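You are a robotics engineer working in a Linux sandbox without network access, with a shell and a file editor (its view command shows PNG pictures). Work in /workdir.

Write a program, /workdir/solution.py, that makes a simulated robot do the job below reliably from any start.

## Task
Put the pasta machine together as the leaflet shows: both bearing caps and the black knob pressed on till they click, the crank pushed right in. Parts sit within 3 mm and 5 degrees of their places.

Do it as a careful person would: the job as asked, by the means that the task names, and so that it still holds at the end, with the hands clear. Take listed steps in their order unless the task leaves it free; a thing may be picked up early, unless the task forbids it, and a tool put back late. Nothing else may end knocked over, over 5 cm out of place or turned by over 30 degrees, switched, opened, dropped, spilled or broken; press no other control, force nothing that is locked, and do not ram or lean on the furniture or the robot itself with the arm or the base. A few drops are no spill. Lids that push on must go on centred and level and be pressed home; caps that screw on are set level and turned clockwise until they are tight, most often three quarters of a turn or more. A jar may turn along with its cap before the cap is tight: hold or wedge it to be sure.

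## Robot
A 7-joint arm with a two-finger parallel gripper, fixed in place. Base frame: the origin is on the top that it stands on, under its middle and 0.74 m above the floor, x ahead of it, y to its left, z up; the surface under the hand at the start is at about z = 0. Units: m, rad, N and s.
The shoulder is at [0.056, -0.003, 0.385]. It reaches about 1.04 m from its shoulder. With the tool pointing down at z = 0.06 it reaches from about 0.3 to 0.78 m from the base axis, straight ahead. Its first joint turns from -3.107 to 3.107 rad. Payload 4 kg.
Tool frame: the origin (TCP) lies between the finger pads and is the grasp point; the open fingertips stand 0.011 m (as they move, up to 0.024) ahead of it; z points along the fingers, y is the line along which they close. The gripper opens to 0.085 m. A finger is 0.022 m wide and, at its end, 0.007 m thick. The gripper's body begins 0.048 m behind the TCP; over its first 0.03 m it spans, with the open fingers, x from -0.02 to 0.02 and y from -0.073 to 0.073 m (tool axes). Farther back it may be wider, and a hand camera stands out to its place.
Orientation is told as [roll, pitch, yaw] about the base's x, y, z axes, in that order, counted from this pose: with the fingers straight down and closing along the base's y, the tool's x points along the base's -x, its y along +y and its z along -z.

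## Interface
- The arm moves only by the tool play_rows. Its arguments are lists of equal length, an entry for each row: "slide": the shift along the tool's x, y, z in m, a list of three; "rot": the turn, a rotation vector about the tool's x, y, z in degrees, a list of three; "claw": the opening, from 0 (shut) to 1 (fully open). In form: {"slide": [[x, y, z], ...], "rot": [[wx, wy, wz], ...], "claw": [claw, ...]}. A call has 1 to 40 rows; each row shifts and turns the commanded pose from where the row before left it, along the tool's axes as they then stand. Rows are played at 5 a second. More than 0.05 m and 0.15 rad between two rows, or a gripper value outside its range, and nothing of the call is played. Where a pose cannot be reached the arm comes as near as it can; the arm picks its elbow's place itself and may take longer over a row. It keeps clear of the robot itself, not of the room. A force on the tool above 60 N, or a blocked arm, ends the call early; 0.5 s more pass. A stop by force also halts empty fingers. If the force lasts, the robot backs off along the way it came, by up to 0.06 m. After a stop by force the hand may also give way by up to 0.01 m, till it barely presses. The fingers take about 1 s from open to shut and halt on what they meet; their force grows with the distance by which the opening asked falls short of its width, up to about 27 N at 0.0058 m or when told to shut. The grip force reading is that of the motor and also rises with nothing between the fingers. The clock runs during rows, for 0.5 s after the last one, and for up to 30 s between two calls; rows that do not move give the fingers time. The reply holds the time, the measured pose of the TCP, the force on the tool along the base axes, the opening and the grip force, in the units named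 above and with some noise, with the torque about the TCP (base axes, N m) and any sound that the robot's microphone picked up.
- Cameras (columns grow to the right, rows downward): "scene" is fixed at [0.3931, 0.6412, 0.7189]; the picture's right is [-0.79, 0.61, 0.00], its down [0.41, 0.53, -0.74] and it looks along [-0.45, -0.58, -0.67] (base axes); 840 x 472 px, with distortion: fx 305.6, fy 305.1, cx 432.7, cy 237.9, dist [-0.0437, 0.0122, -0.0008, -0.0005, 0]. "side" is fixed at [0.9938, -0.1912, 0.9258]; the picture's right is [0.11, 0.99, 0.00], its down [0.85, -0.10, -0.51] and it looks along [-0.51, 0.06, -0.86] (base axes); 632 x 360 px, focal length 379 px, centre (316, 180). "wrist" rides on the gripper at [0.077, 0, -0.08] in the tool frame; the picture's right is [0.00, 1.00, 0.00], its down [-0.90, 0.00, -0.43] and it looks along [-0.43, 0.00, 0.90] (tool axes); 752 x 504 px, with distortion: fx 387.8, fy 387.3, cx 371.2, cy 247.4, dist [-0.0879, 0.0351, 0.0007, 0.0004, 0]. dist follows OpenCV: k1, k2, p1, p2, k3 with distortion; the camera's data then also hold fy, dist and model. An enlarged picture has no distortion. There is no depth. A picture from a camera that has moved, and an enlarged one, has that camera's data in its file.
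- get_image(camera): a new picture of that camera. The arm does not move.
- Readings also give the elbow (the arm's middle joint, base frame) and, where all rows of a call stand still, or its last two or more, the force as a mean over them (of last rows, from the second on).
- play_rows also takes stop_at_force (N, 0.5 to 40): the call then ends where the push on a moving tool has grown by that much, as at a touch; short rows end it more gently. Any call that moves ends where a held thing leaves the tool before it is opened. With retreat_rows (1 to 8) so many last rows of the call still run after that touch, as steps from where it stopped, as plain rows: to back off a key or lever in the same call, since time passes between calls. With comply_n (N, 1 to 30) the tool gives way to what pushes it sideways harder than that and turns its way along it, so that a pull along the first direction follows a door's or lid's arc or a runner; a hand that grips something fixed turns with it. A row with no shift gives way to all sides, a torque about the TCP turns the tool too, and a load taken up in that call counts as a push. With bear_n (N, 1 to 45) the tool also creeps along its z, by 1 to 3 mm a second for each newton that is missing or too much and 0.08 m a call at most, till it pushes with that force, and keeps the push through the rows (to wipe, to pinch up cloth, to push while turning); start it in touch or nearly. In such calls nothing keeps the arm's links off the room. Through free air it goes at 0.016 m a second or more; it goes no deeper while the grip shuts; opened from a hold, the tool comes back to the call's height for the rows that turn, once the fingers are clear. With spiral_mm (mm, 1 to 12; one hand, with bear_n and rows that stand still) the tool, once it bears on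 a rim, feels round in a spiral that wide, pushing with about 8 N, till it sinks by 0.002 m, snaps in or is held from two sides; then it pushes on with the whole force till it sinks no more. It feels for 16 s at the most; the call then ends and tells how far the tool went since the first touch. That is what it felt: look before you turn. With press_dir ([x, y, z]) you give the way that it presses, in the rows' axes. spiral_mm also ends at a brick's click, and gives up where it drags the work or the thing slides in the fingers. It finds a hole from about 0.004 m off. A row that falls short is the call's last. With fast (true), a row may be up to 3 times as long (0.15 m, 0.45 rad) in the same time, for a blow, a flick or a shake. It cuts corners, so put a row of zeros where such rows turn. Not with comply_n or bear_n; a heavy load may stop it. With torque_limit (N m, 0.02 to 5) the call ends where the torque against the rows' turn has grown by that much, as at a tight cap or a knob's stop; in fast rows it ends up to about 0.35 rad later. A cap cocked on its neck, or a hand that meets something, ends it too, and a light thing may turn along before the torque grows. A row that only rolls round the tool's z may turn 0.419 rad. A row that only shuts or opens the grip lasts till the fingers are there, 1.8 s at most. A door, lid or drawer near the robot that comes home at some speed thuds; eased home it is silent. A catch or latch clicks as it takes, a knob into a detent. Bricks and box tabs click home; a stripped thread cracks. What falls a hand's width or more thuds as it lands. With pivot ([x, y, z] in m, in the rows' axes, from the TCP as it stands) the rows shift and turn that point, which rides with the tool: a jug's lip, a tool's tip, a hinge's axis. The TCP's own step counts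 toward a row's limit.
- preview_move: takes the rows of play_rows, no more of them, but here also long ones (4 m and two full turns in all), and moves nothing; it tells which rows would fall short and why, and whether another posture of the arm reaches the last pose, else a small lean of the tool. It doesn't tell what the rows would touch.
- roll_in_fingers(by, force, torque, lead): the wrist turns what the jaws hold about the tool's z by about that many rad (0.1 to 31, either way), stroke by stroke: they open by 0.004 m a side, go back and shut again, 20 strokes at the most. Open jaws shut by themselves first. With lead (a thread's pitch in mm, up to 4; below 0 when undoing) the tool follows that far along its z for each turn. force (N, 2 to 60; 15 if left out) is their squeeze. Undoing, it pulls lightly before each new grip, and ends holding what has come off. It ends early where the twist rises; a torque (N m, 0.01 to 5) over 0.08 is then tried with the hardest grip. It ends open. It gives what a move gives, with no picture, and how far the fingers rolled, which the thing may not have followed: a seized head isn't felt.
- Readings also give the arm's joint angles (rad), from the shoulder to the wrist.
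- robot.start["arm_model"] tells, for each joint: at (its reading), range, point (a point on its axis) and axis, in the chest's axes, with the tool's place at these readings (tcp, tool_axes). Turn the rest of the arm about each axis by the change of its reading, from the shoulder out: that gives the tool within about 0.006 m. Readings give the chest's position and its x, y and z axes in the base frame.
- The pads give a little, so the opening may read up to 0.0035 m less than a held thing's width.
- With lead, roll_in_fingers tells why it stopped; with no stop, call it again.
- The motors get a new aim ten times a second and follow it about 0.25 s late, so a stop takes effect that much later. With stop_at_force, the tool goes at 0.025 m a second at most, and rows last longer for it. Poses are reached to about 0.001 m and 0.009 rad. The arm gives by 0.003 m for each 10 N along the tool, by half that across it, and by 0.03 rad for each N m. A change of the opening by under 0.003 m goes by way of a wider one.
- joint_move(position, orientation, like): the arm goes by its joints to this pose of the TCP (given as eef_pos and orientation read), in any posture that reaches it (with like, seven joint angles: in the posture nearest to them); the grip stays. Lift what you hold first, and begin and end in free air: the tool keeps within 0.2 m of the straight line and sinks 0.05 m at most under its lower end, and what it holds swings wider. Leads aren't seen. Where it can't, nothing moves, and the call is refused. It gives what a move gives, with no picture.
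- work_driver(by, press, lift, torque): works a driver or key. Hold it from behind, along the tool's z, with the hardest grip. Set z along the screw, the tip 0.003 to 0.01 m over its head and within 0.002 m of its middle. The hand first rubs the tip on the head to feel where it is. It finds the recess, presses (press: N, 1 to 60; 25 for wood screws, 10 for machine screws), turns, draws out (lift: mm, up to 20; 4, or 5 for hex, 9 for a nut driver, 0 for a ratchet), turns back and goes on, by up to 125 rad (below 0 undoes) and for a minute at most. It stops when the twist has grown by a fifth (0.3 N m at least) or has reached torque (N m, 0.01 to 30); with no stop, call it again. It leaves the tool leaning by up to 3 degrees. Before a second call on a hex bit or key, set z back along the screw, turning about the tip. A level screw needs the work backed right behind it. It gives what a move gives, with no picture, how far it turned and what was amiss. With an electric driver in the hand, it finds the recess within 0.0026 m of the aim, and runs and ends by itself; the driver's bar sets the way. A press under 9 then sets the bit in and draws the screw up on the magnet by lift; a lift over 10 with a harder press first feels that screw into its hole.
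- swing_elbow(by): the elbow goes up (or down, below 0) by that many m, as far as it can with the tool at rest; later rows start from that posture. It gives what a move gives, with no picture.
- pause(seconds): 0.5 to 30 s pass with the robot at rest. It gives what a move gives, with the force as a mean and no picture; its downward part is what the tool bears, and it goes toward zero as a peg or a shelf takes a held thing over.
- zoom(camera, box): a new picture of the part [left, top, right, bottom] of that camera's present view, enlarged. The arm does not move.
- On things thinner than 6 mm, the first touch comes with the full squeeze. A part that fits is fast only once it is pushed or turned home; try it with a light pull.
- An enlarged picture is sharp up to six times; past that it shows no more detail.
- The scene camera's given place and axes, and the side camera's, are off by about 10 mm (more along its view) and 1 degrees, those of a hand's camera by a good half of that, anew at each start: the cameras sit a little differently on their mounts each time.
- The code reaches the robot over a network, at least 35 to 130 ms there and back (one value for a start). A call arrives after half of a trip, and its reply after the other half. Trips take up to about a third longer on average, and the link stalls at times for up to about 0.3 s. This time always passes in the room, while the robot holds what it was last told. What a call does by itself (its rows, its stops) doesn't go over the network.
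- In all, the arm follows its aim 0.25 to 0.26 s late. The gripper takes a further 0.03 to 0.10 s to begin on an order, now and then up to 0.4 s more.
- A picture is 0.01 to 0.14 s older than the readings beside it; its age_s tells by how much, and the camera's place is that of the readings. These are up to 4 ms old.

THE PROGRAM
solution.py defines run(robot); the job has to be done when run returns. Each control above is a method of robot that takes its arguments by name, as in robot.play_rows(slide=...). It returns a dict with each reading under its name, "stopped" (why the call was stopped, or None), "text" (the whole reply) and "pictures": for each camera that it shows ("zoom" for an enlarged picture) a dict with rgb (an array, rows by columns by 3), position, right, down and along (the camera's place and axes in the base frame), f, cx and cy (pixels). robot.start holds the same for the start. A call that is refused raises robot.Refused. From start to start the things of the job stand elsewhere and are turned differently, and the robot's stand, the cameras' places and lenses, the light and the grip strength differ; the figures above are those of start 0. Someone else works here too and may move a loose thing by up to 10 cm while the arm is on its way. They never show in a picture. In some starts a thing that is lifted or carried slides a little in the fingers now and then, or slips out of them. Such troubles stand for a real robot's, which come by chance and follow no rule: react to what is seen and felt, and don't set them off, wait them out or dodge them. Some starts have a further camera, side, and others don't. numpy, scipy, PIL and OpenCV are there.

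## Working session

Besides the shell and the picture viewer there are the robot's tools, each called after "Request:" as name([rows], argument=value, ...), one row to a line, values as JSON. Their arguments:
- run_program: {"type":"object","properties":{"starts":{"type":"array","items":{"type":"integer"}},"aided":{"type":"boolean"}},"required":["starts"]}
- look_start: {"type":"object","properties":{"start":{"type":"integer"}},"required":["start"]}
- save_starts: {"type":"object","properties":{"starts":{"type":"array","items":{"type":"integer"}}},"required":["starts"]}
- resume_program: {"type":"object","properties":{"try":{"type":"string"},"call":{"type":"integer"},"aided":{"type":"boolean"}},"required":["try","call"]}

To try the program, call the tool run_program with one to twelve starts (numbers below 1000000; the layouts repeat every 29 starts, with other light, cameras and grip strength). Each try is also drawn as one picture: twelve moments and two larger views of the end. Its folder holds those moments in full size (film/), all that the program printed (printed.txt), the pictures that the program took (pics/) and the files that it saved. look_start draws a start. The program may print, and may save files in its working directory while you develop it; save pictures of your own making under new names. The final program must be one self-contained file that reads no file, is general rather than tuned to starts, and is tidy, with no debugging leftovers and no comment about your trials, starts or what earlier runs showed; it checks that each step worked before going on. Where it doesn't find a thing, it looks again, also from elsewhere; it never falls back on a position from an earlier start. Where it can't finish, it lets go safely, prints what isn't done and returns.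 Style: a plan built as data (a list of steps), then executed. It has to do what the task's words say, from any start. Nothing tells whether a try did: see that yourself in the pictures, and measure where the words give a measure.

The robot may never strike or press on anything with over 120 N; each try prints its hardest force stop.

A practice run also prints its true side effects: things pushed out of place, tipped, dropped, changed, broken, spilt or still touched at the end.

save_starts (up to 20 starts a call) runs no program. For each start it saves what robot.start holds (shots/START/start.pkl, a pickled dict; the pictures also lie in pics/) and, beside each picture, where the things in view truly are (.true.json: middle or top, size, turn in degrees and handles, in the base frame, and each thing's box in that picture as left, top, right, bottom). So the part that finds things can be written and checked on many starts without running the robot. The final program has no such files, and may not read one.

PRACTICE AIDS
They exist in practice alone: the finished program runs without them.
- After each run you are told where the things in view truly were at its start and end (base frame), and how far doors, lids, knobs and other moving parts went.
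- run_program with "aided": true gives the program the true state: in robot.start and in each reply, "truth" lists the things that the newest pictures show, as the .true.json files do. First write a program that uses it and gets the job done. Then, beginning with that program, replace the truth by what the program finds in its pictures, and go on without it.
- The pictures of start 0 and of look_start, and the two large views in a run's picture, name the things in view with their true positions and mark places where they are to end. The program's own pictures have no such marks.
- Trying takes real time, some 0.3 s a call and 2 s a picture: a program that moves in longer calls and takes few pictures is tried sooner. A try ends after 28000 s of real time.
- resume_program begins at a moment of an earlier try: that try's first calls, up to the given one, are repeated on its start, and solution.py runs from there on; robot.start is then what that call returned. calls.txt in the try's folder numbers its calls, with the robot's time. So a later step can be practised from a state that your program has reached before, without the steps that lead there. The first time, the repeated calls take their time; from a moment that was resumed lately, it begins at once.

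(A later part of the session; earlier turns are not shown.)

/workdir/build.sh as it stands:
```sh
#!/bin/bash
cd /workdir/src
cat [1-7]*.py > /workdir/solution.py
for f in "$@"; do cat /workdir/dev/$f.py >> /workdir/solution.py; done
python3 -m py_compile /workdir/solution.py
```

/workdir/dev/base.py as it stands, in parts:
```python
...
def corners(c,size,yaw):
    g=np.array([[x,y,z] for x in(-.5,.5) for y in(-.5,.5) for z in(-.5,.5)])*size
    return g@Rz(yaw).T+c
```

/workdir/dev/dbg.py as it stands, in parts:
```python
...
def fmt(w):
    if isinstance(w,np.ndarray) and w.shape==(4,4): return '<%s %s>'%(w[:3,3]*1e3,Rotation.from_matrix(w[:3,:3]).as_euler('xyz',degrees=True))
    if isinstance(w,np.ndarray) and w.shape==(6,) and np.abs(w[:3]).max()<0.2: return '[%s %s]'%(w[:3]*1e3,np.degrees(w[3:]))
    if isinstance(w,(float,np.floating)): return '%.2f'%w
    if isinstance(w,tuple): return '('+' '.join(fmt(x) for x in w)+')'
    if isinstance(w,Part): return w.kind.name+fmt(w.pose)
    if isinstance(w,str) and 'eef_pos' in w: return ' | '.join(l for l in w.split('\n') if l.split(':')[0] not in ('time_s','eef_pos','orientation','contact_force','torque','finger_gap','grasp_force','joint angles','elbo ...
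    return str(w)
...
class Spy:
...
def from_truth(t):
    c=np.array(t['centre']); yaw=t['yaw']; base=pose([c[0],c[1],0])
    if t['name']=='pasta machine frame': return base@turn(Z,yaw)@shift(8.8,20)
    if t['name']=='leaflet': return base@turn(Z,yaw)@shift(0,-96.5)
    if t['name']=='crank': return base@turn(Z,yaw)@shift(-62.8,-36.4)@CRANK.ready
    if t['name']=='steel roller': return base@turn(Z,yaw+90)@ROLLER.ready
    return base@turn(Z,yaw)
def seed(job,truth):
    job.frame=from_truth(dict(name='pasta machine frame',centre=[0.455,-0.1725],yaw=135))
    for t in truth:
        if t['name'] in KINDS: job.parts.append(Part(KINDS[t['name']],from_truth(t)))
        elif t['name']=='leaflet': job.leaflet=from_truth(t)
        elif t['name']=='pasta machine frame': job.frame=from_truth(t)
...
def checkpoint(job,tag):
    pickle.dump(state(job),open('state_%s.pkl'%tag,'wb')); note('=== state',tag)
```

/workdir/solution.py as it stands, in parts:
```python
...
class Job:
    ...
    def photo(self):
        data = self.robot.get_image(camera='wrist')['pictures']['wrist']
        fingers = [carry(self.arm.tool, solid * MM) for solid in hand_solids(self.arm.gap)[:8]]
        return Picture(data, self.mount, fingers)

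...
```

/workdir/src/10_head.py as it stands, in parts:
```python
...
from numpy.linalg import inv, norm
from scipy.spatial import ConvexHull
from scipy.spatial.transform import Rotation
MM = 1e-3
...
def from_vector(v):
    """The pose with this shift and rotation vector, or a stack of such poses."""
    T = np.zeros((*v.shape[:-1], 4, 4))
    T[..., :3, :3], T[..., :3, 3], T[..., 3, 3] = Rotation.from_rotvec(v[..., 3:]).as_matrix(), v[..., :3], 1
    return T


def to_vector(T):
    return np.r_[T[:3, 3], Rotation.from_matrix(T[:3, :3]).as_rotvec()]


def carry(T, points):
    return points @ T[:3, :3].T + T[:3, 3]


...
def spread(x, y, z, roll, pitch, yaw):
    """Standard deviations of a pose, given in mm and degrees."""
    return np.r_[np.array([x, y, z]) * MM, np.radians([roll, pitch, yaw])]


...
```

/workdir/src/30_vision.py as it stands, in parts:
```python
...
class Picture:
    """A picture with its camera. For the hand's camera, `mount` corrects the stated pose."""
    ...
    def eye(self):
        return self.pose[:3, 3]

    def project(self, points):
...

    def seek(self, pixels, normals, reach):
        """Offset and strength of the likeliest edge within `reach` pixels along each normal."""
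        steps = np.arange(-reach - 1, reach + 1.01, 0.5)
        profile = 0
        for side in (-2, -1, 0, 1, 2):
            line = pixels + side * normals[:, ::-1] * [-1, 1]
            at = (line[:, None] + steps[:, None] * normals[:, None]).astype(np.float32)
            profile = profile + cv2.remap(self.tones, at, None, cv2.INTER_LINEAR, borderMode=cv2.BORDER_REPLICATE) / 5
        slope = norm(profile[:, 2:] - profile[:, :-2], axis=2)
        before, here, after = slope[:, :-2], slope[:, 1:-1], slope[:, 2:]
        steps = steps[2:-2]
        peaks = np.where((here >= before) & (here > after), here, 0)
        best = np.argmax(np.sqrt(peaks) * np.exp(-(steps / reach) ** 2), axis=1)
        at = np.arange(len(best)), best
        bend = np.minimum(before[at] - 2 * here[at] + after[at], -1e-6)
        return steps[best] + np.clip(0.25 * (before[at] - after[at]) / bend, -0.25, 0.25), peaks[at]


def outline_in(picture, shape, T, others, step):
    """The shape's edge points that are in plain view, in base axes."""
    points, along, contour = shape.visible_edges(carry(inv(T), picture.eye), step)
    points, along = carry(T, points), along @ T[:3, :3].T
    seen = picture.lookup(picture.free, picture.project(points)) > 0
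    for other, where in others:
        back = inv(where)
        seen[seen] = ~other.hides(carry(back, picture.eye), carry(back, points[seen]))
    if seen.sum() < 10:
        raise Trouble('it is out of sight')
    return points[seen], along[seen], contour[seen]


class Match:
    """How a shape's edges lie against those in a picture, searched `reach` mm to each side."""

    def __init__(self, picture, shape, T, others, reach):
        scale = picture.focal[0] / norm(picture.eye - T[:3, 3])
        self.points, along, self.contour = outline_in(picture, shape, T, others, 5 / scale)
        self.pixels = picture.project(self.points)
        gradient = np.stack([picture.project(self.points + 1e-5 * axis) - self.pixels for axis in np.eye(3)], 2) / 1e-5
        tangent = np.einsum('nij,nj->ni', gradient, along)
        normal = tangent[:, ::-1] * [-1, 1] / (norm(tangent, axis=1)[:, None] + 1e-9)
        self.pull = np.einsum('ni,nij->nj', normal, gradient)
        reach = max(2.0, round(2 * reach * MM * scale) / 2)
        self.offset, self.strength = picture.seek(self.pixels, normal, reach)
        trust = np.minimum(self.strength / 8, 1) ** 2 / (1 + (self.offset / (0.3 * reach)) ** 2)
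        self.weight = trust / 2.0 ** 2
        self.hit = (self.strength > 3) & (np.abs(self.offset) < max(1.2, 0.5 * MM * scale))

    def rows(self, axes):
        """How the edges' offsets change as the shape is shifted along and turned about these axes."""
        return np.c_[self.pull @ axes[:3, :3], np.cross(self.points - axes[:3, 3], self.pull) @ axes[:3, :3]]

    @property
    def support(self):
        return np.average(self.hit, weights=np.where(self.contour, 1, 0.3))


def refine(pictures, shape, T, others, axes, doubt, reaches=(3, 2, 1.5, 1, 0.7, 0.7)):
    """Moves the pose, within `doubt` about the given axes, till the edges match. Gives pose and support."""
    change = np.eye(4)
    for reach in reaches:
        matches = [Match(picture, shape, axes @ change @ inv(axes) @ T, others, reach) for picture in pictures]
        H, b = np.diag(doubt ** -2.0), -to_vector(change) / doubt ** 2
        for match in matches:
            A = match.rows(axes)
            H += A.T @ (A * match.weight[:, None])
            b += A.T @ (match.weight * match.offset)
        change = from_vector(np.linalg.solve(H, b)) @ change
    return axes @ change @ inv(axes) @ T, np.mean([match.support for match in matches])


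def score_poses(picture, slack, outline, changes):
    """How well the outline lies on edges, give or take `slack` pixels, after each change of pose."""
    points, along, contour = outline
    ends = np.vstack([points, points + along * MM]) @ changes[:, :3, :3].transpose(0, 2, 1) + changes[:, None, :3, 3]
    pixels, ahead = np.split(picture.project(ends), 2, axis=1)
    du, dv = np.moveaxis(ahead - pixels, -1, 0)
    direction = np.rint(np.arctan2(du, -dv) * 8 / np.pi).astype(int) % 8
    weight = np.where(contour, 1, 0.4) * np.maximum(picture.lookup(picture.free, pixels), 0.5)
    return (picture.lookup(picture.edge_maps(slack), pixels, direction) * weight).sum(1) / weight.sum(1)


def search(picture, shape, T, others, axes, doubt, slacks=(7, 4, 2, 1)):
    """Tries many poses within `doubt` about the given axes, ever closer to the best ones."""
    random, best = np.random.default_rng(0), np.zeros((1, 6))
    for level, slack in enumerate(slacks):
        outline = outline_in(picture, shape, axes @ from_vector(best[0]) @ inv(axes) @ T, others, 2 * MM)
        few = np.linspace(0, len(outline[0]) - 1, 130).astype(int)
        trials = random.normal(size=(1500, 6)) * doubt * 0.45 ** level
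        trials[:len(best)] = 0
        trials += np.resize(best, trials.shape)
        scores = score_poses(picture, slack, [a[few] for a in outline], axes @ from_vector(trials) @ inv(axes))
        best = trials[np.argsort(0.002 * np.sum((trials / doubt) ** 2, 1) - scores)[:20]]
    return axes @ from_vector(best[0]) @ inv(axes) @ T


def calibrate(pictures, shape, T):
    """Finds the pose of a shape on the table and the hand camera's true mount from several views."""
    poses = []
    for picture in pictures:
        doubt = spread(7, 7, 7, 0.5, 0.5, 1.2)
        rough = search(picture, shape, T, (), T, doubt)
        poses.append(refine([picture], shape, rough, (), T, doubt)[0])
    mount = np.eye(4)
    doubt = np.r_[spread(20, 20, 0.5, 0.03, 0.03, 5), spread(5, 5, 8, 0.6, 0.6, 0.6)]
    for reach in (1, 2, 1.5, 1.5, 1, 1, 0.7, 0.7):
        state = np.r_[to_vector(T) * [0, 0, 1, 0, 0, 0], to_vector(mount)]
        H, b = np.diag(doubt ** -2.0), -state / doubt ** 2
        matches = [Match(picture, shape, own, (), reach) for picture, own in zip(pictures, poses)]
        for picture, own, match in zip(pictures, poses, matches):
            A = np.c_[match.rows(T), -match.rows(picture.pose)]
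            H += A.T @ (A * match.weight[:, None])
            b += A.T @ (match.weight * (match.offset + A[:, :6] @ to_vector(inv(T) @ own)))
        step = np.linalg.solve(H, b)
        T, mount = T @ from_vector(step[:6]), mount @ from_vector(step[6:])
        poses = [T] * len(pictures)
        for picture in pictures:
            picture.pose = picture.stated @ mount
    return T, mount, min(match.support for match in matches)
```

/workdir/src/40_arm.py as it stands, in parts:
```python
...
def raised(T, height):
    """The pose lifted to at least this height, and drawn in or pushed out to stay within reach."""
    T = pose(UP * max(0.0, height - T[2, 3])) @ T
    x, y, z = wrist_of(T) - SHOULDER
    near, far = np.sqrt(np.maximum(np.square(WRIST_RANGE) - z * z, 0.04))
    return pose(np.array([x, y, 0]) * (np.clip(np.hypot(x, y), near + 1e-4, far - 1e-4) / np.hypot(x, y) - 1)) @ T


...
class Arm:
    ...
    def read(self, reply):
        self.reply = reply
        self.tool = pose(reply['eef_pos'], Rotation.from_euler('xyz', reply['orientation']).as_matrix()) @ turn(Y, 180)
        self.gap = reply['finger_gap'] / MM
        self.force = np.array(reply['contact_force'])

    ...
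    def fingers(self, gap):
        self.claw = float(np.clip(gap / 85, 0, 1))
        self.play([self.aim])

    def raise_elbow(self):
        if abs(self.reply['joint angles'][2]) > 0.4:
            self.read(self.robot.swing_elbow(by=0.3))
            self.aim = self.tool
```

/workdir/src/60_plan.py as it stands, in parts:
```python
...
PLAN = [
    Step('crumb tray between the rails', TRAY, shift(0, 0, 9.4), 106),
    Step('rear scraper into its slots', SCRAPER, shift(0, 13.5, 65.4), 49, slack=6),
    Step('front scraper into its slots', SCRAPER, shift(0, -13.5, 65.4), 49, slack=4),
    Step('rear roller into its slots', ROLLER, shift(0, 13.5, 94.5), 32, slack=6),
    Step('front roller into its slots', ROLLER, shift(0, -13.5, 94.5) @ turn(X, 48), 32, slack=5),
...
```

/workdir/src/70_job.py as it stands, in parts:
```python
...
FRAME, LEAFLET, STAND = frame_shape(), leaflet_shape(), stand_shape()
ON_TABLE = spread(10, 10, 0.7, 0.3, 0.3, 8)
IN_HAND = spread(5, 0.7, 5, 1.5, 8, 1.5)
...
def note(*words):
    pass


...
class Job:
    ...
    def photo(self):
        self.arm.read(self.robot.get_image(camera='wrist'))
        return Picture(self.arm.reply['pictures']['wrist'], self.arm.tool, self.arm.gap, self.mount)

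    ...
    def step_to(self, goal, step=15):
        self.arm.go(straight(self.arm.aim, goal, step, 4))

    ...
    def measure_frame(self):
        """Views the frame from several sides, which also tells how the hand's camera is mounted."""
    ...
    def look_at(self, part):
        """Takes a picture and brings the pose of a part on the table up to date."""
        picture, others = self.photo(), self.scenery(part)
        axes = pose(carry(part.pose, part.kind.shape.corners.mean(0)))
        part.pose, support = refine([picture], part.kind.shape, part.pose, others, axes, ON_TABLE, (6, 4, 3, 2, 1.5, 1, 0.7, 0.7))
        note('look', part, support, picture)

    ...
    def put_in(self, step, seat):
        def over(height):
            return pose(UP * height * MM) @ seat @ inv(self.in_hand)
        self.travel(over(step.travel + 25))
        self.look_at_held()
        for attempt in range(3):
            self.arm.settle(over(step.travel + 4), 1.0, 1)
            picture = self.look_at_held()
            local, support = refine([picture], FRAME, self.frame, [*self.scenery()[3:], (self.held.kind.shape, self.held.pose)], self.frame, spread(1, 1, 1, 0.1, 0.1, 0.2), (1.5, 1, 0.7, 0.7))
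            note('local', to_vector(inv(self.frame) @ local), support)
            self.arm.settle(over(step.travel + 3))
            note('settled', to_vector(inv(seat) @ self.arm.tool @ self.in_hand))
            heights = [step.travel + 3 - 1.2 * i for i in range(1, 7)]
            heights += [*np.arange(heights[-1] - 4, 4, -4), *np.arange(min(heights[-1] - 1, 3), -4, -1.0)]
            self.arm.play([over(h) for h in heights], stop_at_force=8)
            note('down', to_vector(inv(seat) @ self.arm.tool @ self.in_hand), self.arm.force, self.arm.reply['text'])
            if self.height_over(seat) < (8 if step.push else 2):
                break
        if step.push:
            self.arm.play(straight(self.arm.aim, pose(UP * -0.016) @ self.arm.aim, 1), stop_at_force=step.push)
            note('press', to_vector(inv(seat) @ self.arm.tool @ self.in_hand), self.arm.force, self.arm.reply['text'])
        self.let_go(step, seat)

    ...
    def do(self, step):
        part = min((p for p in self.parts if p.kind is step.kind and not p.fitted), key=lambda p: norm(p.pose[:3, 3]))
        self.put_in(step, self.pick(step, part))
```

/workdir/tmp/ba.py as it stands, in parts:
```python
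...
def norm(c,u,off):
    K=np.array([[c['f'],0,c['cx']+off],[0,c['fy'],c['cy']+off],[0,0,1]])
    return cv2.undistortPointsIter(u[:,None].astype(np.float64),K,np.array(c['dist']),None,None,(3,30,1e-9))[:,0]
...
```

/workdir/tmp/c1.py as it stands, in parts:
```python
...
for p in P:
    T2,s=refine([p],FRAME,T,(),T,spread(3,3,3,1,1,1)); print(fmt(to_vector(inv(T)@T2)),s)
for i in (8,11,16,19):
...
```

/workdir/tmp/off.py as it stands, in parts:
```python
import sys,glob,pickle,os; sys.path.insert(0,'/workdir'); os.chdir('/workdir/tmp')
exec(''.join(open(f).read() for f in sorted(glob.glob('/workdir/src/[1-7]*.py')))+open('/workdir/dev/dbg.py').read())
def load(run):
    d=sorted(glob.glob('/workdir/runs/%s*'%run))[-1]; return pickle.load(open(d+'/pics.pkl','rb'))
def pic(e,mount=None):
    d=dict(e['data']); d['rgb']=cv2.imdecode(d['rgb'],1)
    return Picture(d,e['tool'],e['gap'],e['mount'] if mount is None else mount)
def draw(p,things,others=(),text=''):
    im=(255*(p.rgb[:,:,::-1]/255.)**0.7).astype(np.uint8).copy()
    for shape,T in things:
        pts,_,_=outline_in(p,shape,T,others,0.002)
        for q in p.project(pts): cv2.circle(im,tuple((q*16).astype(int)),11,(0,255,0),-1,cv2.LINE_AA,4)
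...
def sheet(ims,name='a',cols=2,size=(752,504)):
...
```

View /workdir/tmp/a.png

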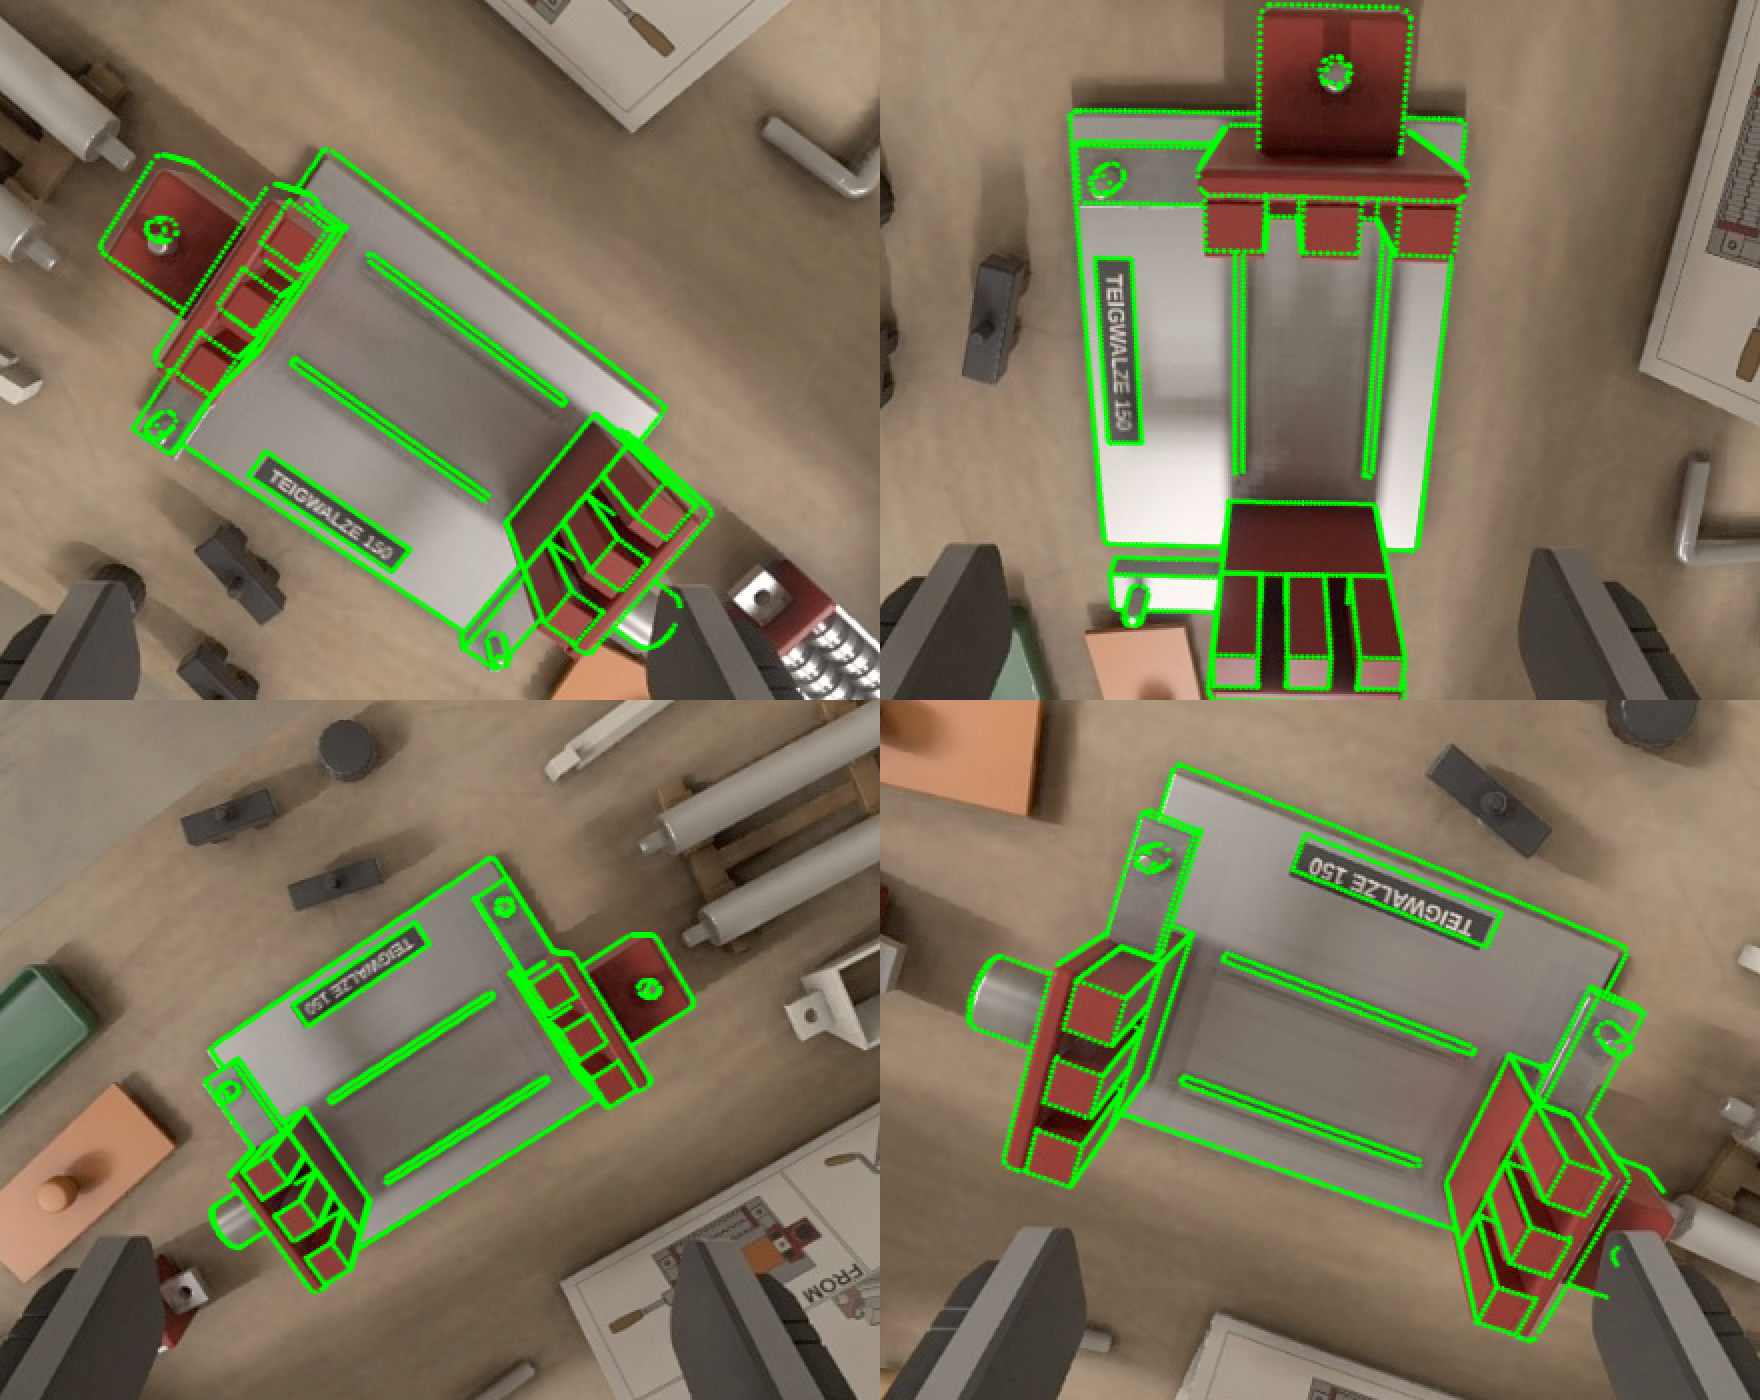

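```bash
cd /workdir; python3 - <<'E'
s=open('src/30_vision.py').read()
a=s.index('    def seek(self'); b=s.index('def outline_in(')
s=s[:a]+'''    def edges_across(self, pixels, normals, reach):
        """Clearness and exact offset of the edges met at each half pixel along the normals."""
        steps = np.arange(-reach - 1, reach + 1.01, 0.5)
        profile = 0
        for side in (-2, -1, 0, 1, 2):
            line = pixels + side * normals[:, ::-1] * [-1, 1]
            at = (line[:, None] + steps[:, None] * normals[:, None]).astype(np.float32)
            profile = profile + cv2.remap(self.tones, at, None, cv2.INTER_LINEAR, borderMode=cv2.BORDER_REPLICATE) / 5
        slope = norm(profile[:, 2:] - profile[:, :-2], axis=2)
        before, here, after = slope[:, :-2], slope[:, 1:-1], slope[:, 2:]
        strength = np.where((here >= before) & (here > after), here, 0) ** 2
        beside = 0.25 * (before - after) / np.minimum(before - 2 * here + after, -1e-6)
        return strength / (strength + 6 ** 2), steps[2:-2] + np.clip(beside, -0.25, 0.25)


'''+s[b:]
a=s.index('class Match:'); b=s.index('def score_poses(')
s=s[:a]+'''class Match:
    """The edges that a picture shows within `reach` pixels of where a shape's edges should be."""

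    def __init__(self, picture, shape, T, others, reach):
        scale = picture.focal[0] / norm(picture.eye - carry(T, shape.corners.mean(0)))
        self.points, along, contour = outline_in(picture, shape, T, others, 5 / scale)
        self.worth = np.where(contour, 1, 0.4)
        pixels = picture.project(self.points)
        gradient = np.stack([picture.project(self.points + 1e-5 * axis) - pixels for axis in np.eye(3)], 2) / 1e-5
        tangent = np.einsum('nij,nj->ni', gradient, along)
        normal = tangent[:, ::-1] * [-1, 1] / (norm(tangent, axis=1)[:, None] + 1e-9)
        self.pull = np.einsum('ni,nij->nj', normal, gradient)
        self.clear, self.offsets = picture.edges_across(pixels, normal, reach)
        hit = ((self.clear > 0.2) & (np.abs(self.offsets) < max(1.2, 0.5 * MM * scale))).any(1)
        self.support = np.average(hit, weights=self.worth)

    def rows(self, axes):
        """How far each edge point moves in the picture as the shape shifts along and turns about these axes."""
        return np.c_[self.pull @ axes[:3, :3], np.cross(self.points - axes[:3, 3], self.pull) @ axes[:3, :3]]


def align(matches, rows, doubt, state, trials, blurs):
    """The step that best lays the edge points on edges, reached from each of the trial steps."""
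    clear, offsets, worth = (np.concatenate([getattr(m, key) for m in matches]) for key in ('clear', 'offsets', 'worth'))
    point, middle = np.arange(len(rows)), clear.shape[1] // 2
    for blur in blurs:
        kernel = np.exp(-0.5 * (np.arange(-6 * int(blur + 1), 6 * int(blur + 1) + 1) / (2 * blur)) ** 2)
        mass, moment = (convolve1d(a, kernel, axis=1, mode='constant') for a in (clear, clear * offsets))
        for _ in range(5):
            at = np.clip(np.rint(2 * trials @ rows.T).astype(int) + middle, 0, 2 * middle)
            found = mass[point, at] + 1e-9
            weight = worth * found / (found + 0.3) / (1 + blur) ** 2
            normal = (rows.T * weight[:, None]) @ rows + np.diag(doubt ** -2.0)
            pull = (weight * moment[point, at] / found) @ rows - state / doubt ** 2
            trials = np.linalg.solve(normal, pull[..., None])[..., 0]
    fitness = np.log(found + 0.3) @ worth - 2 * np.sum(((state + trials) / doubt) ** 2, 1)
    return trials[np.argmax(fitness)]


def refine(picture, shape, T, others, axes, doubt, wide=True):
    """Moves the pose, within `doubt` about the given axes, till the edges match. Gives pose and support."""
    random, change = np.random.default_rng(0), np.eye(4)
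    rounds = [(40, 80, 1.0, (4, 2.5, 1.5)), (14, 30, 0.3, (2.5, 1.5, 1))] if wide else []
    for reach, count, share, blurs in rounds + [(6, 1, 0, (1.5, 1)), (4, 1, 0, (1, 0.7))]:
        match = Match(picture, shape, axes @ change @ inv(axes) @ T, others, reach)
        trials = random.normal(size=(count, 6)) * doubt * share
        trials[0] = 0
        change = from_vector(align([match], match.rows(axes), doubt, to_vector(change), trials, blurs)) @ change
    return axes @ change @ inv(axes) @ T, match.support


'''+s[b:]
a=s.index('def search(')
s=s[:a]+'''def calibrate(pictures, shape, T):
    """Finds the pose of a shape on the table and the hand camera's true mount from several views."""
    poses = [refine(picture, shape, T, (), T, spread(7, 7, 7, 0.7, 0.7, 1.2))[0] for picture in pictures]
    mount = np.eye(4)
    doubt = np.r_[spread(20, 20, 0.5, 0.03, 0.03, 5), spread(5, 5, 8, 0.6, 0.6, 0.6)]
    for _ in range(4):
        matches = [Match(picture, shape, own, (), 5) for picture, own in zip(pictures, poses)]
        rows = np.vstack([np.c_[match.rows(T), -match.rows(picture.pose)] for picture, match in zip(pictures, matches)])
        state = np.r_[to_vector(T) * [0, 0, 1, 0, 0, 0], to_vector(mount)]
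        if poses[0] is T:
            step = align(matches, rows, doubt, state, np.zeros((1, 12)), (1.5, 1, 0.7))
        else:
            offsets = np.concatenate([match.rows(T) @ to_vector(inv(T) @ own) for match, own in zip(matches, poses)])
            step = np.linalg.solve(rows.T @ rows + np.diag(doubt ** -2.0), rows.T @ offsets)
        T, mount = T @ from_vector(step[:6]), mount @ from_vector(step[6:])
        poses = [T] * len(pictures)
        for picture in pictures:
            picture.pose = picture.stated @ mount
    return T, mount, min(match.support for match in matches)

'''
open('src/30_vision.py','w').write(s)
s=open('src/10_head.py').read()
s=s.replace("from scipy.spatial import ConvexHull","from scipy.ndimage import convolve1d\nfrom scipy.spatial import ConvexHull")
open('src/10_head.py','w').write(s)
E
cat > tmp/c2.py <<'E'
from off import *
L=load('009'); F=from_truth(dict(name='pasta machine frame',centre=[0.455,-0.1725],yaw=135))
P=[pic(e,np.eye(4)) for e in L[:4]]
for p in P:
    doubt = spread(7, 7, 7, 0.7, 0.7, 1.2);t=time.time()
    T3,s=refine(p,FRAME,F,(),F,doubt)
    print(fmt(to_vector(inv(F)@T3)),s, fmt(to_vector(inv(p.pose)@F@inv(T3)@p.pose)),time.time()-t)
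E
cd tmp; python3 c2.py; sed -i 's/refine(\[p\]/refine(p/' c1.py; python3 c1.py
```

```text
[[ 1.23 -8.69 -8.87] [-0.51 -0.14 -0.43]] 0.9003632589517385 [[  2.2   -1.61 -10.38] [ 0.49  0.3  -0.37]] 0.10845470428466797
[[ 8.35 -2.99 -8.1 ] [-0.04 -0.41 -0.4 ]] 0.9589781380496192 [[  1.88  -1.4  -10.71] [ 0.41  0.22 -0.34]] 0.10117363929748535
[[ 6.2   3.6  -9.32] [ 0.31 -0.29 -0.37]] 0.8994413407821228 [[  1.98  -1.04 -10.37] [ 0.42  0.13 -0.36]] 0.08242344856262207
[[-0.62  8.77 -7.62] [ 0.72  0.15 -0.34]] 0.9066764132553606 [[  1.12  -0.58 -10.05] [ 0.73  0.23 -0.27]] 0.10546875
<[ 435.31 -180.88    0.14] [  0.08   0.04 135.13]> [[  1.1   -2.15 -10.65] [ 0.41  0.34 -0.46]] 0.8576287657920311 0.5180826187133789
[[ 0.15 -0.32  0.04] [-0.15 -0.11 -0.02]] 0.9011583011583013
[[ 0.14  0.11 -0.51] [-0.01 -0.06  0.04]] 0.9548798430603236
[[-0.37 -0.2  -0.16] [ 0.06 -0.03 -0.  ]] 0.8933508887425937
[[0.04 0.21 0.49] [0.22 0.12 0.1 ]] 0.9075325929502654
8 [[ 0.24 -0.17  0.75] [0.04 0.08 0.1 ]] 0.8978593272171255
11 [[ 0.5  -0.76  0.42] [-0.07  0.05  0.07]] 0.879114748000744
16 [[ 0.2  -0.76 -0.84] [-0.04  0.08  0.02]] 0.8502470543519574
19 [[-0.02 -0.53 -0.21] [-0.05 -0.08  0.08]] 0.8317167798254121
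4 [[-0.5  -0.73 -2.5 ] [-1.42  0.05 -0.18]] 0.7710843373493976
5 [[ 0.45 -0.2  -3.39] [-0.39 -1.17 -0.23]] 0.8478747203579419
12 [[-0.25 -0.25  0.39] [ 0.05 -0.01  0.07]] 0.6796925048046123
13 [[ 0.1  -0.22  0.05] [-0.06  0.29  0.04]] 0.599591419816139
20 [[-0.33 -0.19 -0.04] [-0.03  0.13  0.52]] 0.6896962477665276
21 [[-0.11 -0.22  1.11] [-0.01  0.63  0.47]] 0.670556552962298
```

```bash
cd /workdir; python3 - <<'E'
s=open('src/70_job.py').read()
s=s.replace("refine([picture], part.kind.shape, part.pose, others, axes, ON_TABLE, (6, 4, 3, 2, 1.5, 1, 0.7, 0.7))","refine(picture, part.kind.shape, part.pose, others, axes, ON_TABLE)")
s=s.replace("refine([picture],","refine(picture,").replace("spread(1, 1, 1, 0.1, 0.1, 0.2), (1.5, 1, 0.7, 0.7))","spread(0.6, 0.6, 0.4, 0.05, 0.05, 0.1), False)")
s=s.replace("ON_TABLE = spread(10, 10, 0.7, 0.3, 0.3, 8)","ON_TABLE = spread(6, 6, 0.2, 0.1, 0.1, 4)")
open('src/70_job.py','w').write(s)
E
cat > /workdir/dev/t1.py <<'E'

def refind(job,spy,part):
    job.held=None; job.arm.fingers(85)
    job.step_to(raised(job.arm.aim,0.25)); job.photo()
    c=[t for t in spy.truth if t['name']==part.kind.name]; note('truth',c)
    part.pose=min((from_truth(t) for t in c),key=lambda T:norm(T[:2,3]-job.arm.tool[:2,3]))
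def run(robot):
    spy=Spy(robot); job=Job(spy); JOB[0]=job
    seed(job,spy.truth)
    try:
        job.step_to(raised(job.arm.aim,0.36)); job.arm.raise_elbow()
        job.measure_frame()
        for i,step in enumerate(PLAN[:9]):
            checkpoint(job,i); note('STEP',step.title)
            for k in range(3):
                try: job.do(step); break
                except Trouble as e:
                    note('TROUBLE',e)
                    if not job.held or k==2: raise
                    refind(job,spy,job.held)
        checkpoint(job,9)
    except Trouble as e: note('TROUBLE',e); print('TROUBLE',e)
    finally: pickle.dump(spy.pics,open('pics.pkl','wb'))
E
sed -i "s/'elbow','chest position','chest axes'))\[:400\]/'elbow','chest position','chest axes','mean force') and not l.startswith('joints allow')).replace('the force on the tool changed by as much as was asked; the commanded pose now lies on the row\\\\'s line, as far along as the tool got','TOUCH')[:400]/" dev/dbg.py; ./build.sh dbg t1
```

```text
(no output)
```

Request:
run_program(starts=[0], aided=true)

```text
start 0: the program crashed; ended at 5 s after 3 calls; force stops 0; side effects: none; picture: runs/010_start0/film.png
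truly, at the start (base frame, m): crumb tray middle [0.391, 0.101, 0.01], turned 142.0 degrees; scraper middle [0.745, -0.231, 0.012], turned 124.0 degrees; steel roller middle [0.66, -0.338, 0.02], turned 40.0 degrees; scraper middle [0.703, -0.27, 0.012], turned 138.0 degrees; steel roller middle [0.615, -0.376, 0.02], turned 40.0 degrees; hopper middle [0.582, -0.459, 0.023], turned 129.0 degrees; hopper lid middle [0.325, 0.04, 0.017], turned 143.0 degrees; noodle attachment middle [0.223, 0.017, 0.026], turned 130.0 degrees; crank middle [0.187, -0.269, 0.009], turned 138.0 degrees; bearing cap middle [0.545, -0.098, 0.021], turned -151.0 degrees; bearing cap middle [0.571, -0.031, 0.021], turned -151.0 degrees; gap knob middle [0.623, -0.089, 0.01], turned -47.0 degrees; leaflet middle [0.394, -0.508, 0.133], turned 132.0 degrees; pasta machine frame middle [0.455, -0.172, 0.058], turned 135.0 degrees
truly, at the end (base frame, m): crumb tray middle [0.391, 0.101, 0.01], turned 142.0 degrees; scraper middle [0.745, -0.231, 0.012], turned 124.0 degrees; steel roller middle [0.66, -0.338, 0.02], turned 40.0 degrees; scraper middle [0.703, -0.27, 0.012], turned 138.0 degrees; steel roller middle [0.615, -0.376, 0.02], turned 40.0 degrees; hopper middle [0.582, -0.459, 0.023], turned 129.0 degrees; hopper lid middle [0.325, 0.04, 0.017], turned 143.0 degrees; noodle attachment middle [0.223, 0.017, 0.026], turned 130.0 degrees; crank middle [0.187, -0.269, 0.009], turned 138.0 degrees; bearing cap middle [0.545, -0.098, 0.021], turned -151.0 degrees; bearing cap middle [0.571, -0.031, 0.021], turned -151.0 degrees; gap knob middle [0.623, -0.089, 0.01], turned -47.0 degrees; pasta machine frame middle [0.455, -0.172, 0.058], turned 135.0 degrees; leaflet middle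 [0.394, -0.508, 0.133], turned 132.0 degrees; roller rest middle [0.638, -0.357, 0.007], turned 130.0 degrees
Traceback (most recent call last):
  File "solution.py", line 904, in run
    job.measure_frame()
    ~~~~~~~~~~~~~~~~~^^
  File "solution.py", line 723, in measure_frame
    pictures.append(self.photo())
                    ~~~~~~~~~~^^
  File "solution.py", line 670, in photo
    self.arm.read(self.robot.get_image(camera='wrist'))
    ~~~~~~~~~~~~~^^^^^^^^^^^^^^^^^^^^^^^^^^^^^^^^^^^^^^
  File "solution.py", line 526, in read
    self.tool = pose(reply['eef_pos'], Rotation.from_euler('xyz', reply['orientation']).as_matrix()) @ turn(Y, 180)
                     ~~~~~^^^^^^^^^^^
KeyError: 'eef_pos'
```

```bash
cd /workdir; cat $(ls -d runs/* | tail -1)/log.txt | grep -v -e travel -e "=== state" -e " look " | cut -c1-200
```

```text
(no output)
```

```bash
cd /workdir/tmp; cat > c3.py <<'E'
from off import *
L=load('009')
for e in L:
    d=e['data']; R=np.array([d['right'],d['down'],d['along']]).T
    print((np.array(d['position'])-carry(e['tool'],CAMERA_AT))*1e3, Rotation.from_matrix(e['tool'][:3,:3].T@R).as_euler('xyz',degrees=True), d.get('age_s'))
E
python3 c3.py
```

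```text
[ 0.56  0.52 -0.18] [-25.45  -0.09  89.94] 0.114
[ 0.56  0.72 -0.08] [-25.33  -0.04  89.96] 0.115
[ 0.43  0.4  -0.31] [-25.46   0.11  89.91] 0.113
[ 0.57  0.44 -0.07] [-25.55   0.12  89.92] 0.094
[ 0.24  0.74 -0.21] [-25.42   0.09  89.9 ] 0.103
[ 0.47  0.5  -0.41] [-25.42   0.06  89.98] 0.113
[ 0.57  1.   -0.05] [-25.36   0.06  89.96] 0.114
[ 0.41  0.35 -0.29] [-25.41   0.02  89.97] 0.093
[ 0.66  0.5  -0.58] [-25.41   0.02  89.93] 0.112
[ 0.4   0.63 -0.3 ] [-25.36  -0.04  89.93] 0.113
[ 0.55  0.67 -0.1 ] [-25.34   0.01  89.88] 0.086
[ 0.48  0.45 -0.58] [-25.45  -0.02  89.94] 0.09
[ 0.46  0.66 -0.13] [-25.39   0.02  89.95] 0.089
[ 0.3   0.68 -0.19] [-25.33  -0.01  89.96] 0.098
[ 0.2   0.51 -0.47] [-25.4    0.    89.94] 0.113
[ 0.1   0.8  -0.19] [-25.36  -0.06  89.97] 0.096
[ 0.22  0.67 -0.1 ] [-25.35  -0.01  89.92] 0.099
[ 0.35  0.75 -0.23] [-25.34   0.07  89.96] 0.113
[ 0.45  0.52 -0.31] [-25.45  -0.03  89.94] 0.091
[0.44 0.69 0.03] [-25.33  -0.02  89.95] 0.094
[0.5  0.51 0.06] [-25.33  -0.02  89.97] 0.092
[ 0.72  0.57 -0.07] [-25.39  -0.09  89.96] 0.092
[0.47 0.73 0.25] [-25.39   0.01  89.94] 0.086
```

```bash
cd /workdir; python3 - <<'E'
s=open('src/70_job.py').read()
s=s.replace('''        self.arm.read(self.robot.get_image(camera='wrist'))
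        return Picture(self.arm.reply['pictures']['wrist'], self.arm.tool, self.arm.gap, self.mount)
''','''        data = self.robot.get_image(camera='wrist')['pictures']['wrist']
        return Picture(data, self.arm.tool, self.arm.gap, self.mount)
''')
open('src/70_job.py','w').write(s)
E
./build.sh dbg t1
```

```text
(no output)
```

Request:
run_program(starts=[0], aided=true)

```text
start 0: the program ran to its end; ended at 444 s after 340 calls; force stops 1, the hardest at 60 N; side effects: mill lid is still touched; picture: runs/011_start0/film.png
truly, at the start (base frame, m): crumb tray middle [0.391, 0.101, 0.01], turned 142.0 degrees; scraper middle [0.745, -0.231, 0.012], turned 124.0 degrees; steel roller middle [0.66, -0.338, 0.02], turned 40.0 degrees; scraper middle [0.703, -0.27, 0.012], turned 138.0 degrees; steel roller middle [0.615, -0.376, 0.02], turned 40.0 degrees; hopper middle [0.582, -0.459, 0.023], turned 129.0 degrees; hopper lid middle [0.325, 0.04, 0.017], turned 143.0 degrees; noodle attachment middle [0.223, 0.017, 0.026], turned 130.0 degrees; crank middle [0.187, -0.269, 0.009], turned 138.0 degrees; bearing cap middle [0.545, -0.098, 0.021], turned -151.0 degrees; bearing cap middle [0.571, -0.031, 0.021], turned -151.0 degrees; gap knob middle [0.623, -0.089, 0.01], turned -47.0 degrees; leaflet middle [0.394, -0.508, 0.133], turned 132.0 degrees; pasta machine frame middle [0.455, -0.172, 0.058], turned 135.0 degrees
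truly, at the end (base frame, m): crumb tray middle [0.436, -0.182, 0.023], turned 135.0 degrees; scraper middle [0.445, -0.17, 0.078], turned 135.0 degrees; steel roller middle [0.445, -0.171, 0.112], turned -124.0 degrees; scraper middle [0.426, -0.19, 0.078], turned 135.0 degrees; steel roller middle [0.426, -0.19, 0.112], turned -8.0 degrees; hopper middle [0.437, -0.181, 0.156], turned 136.0 degrees; hopper lid middle [0.437, -0.18, 0.195], turned 131.0 degrees; noodle attachment middle [0.223, 0.017, 0.026], turned 130.0 degrees; crank middle [0.187, -0.269, 0.009], turned 138.0 degrees; bearing cap middle [0.5, -0.338, 0.008], turned -43.0 degrees; bearing cap middle [0.376, -0.121, 0.123], turned 135.0 degrees; gap knob middle [0.623, -0.089, 0.01], turned -47.0 degrees; pasta machine frame middle [0.455, -0.172, 0.058], turned 135.0 degrees; roller rest middle [0.638, -0.357, 0.007], turned 130.0 degrees; leaflet middle [0.394, -0.508, 0.133], turned 132.0 degrees
TROUBLE it is out of sight
```

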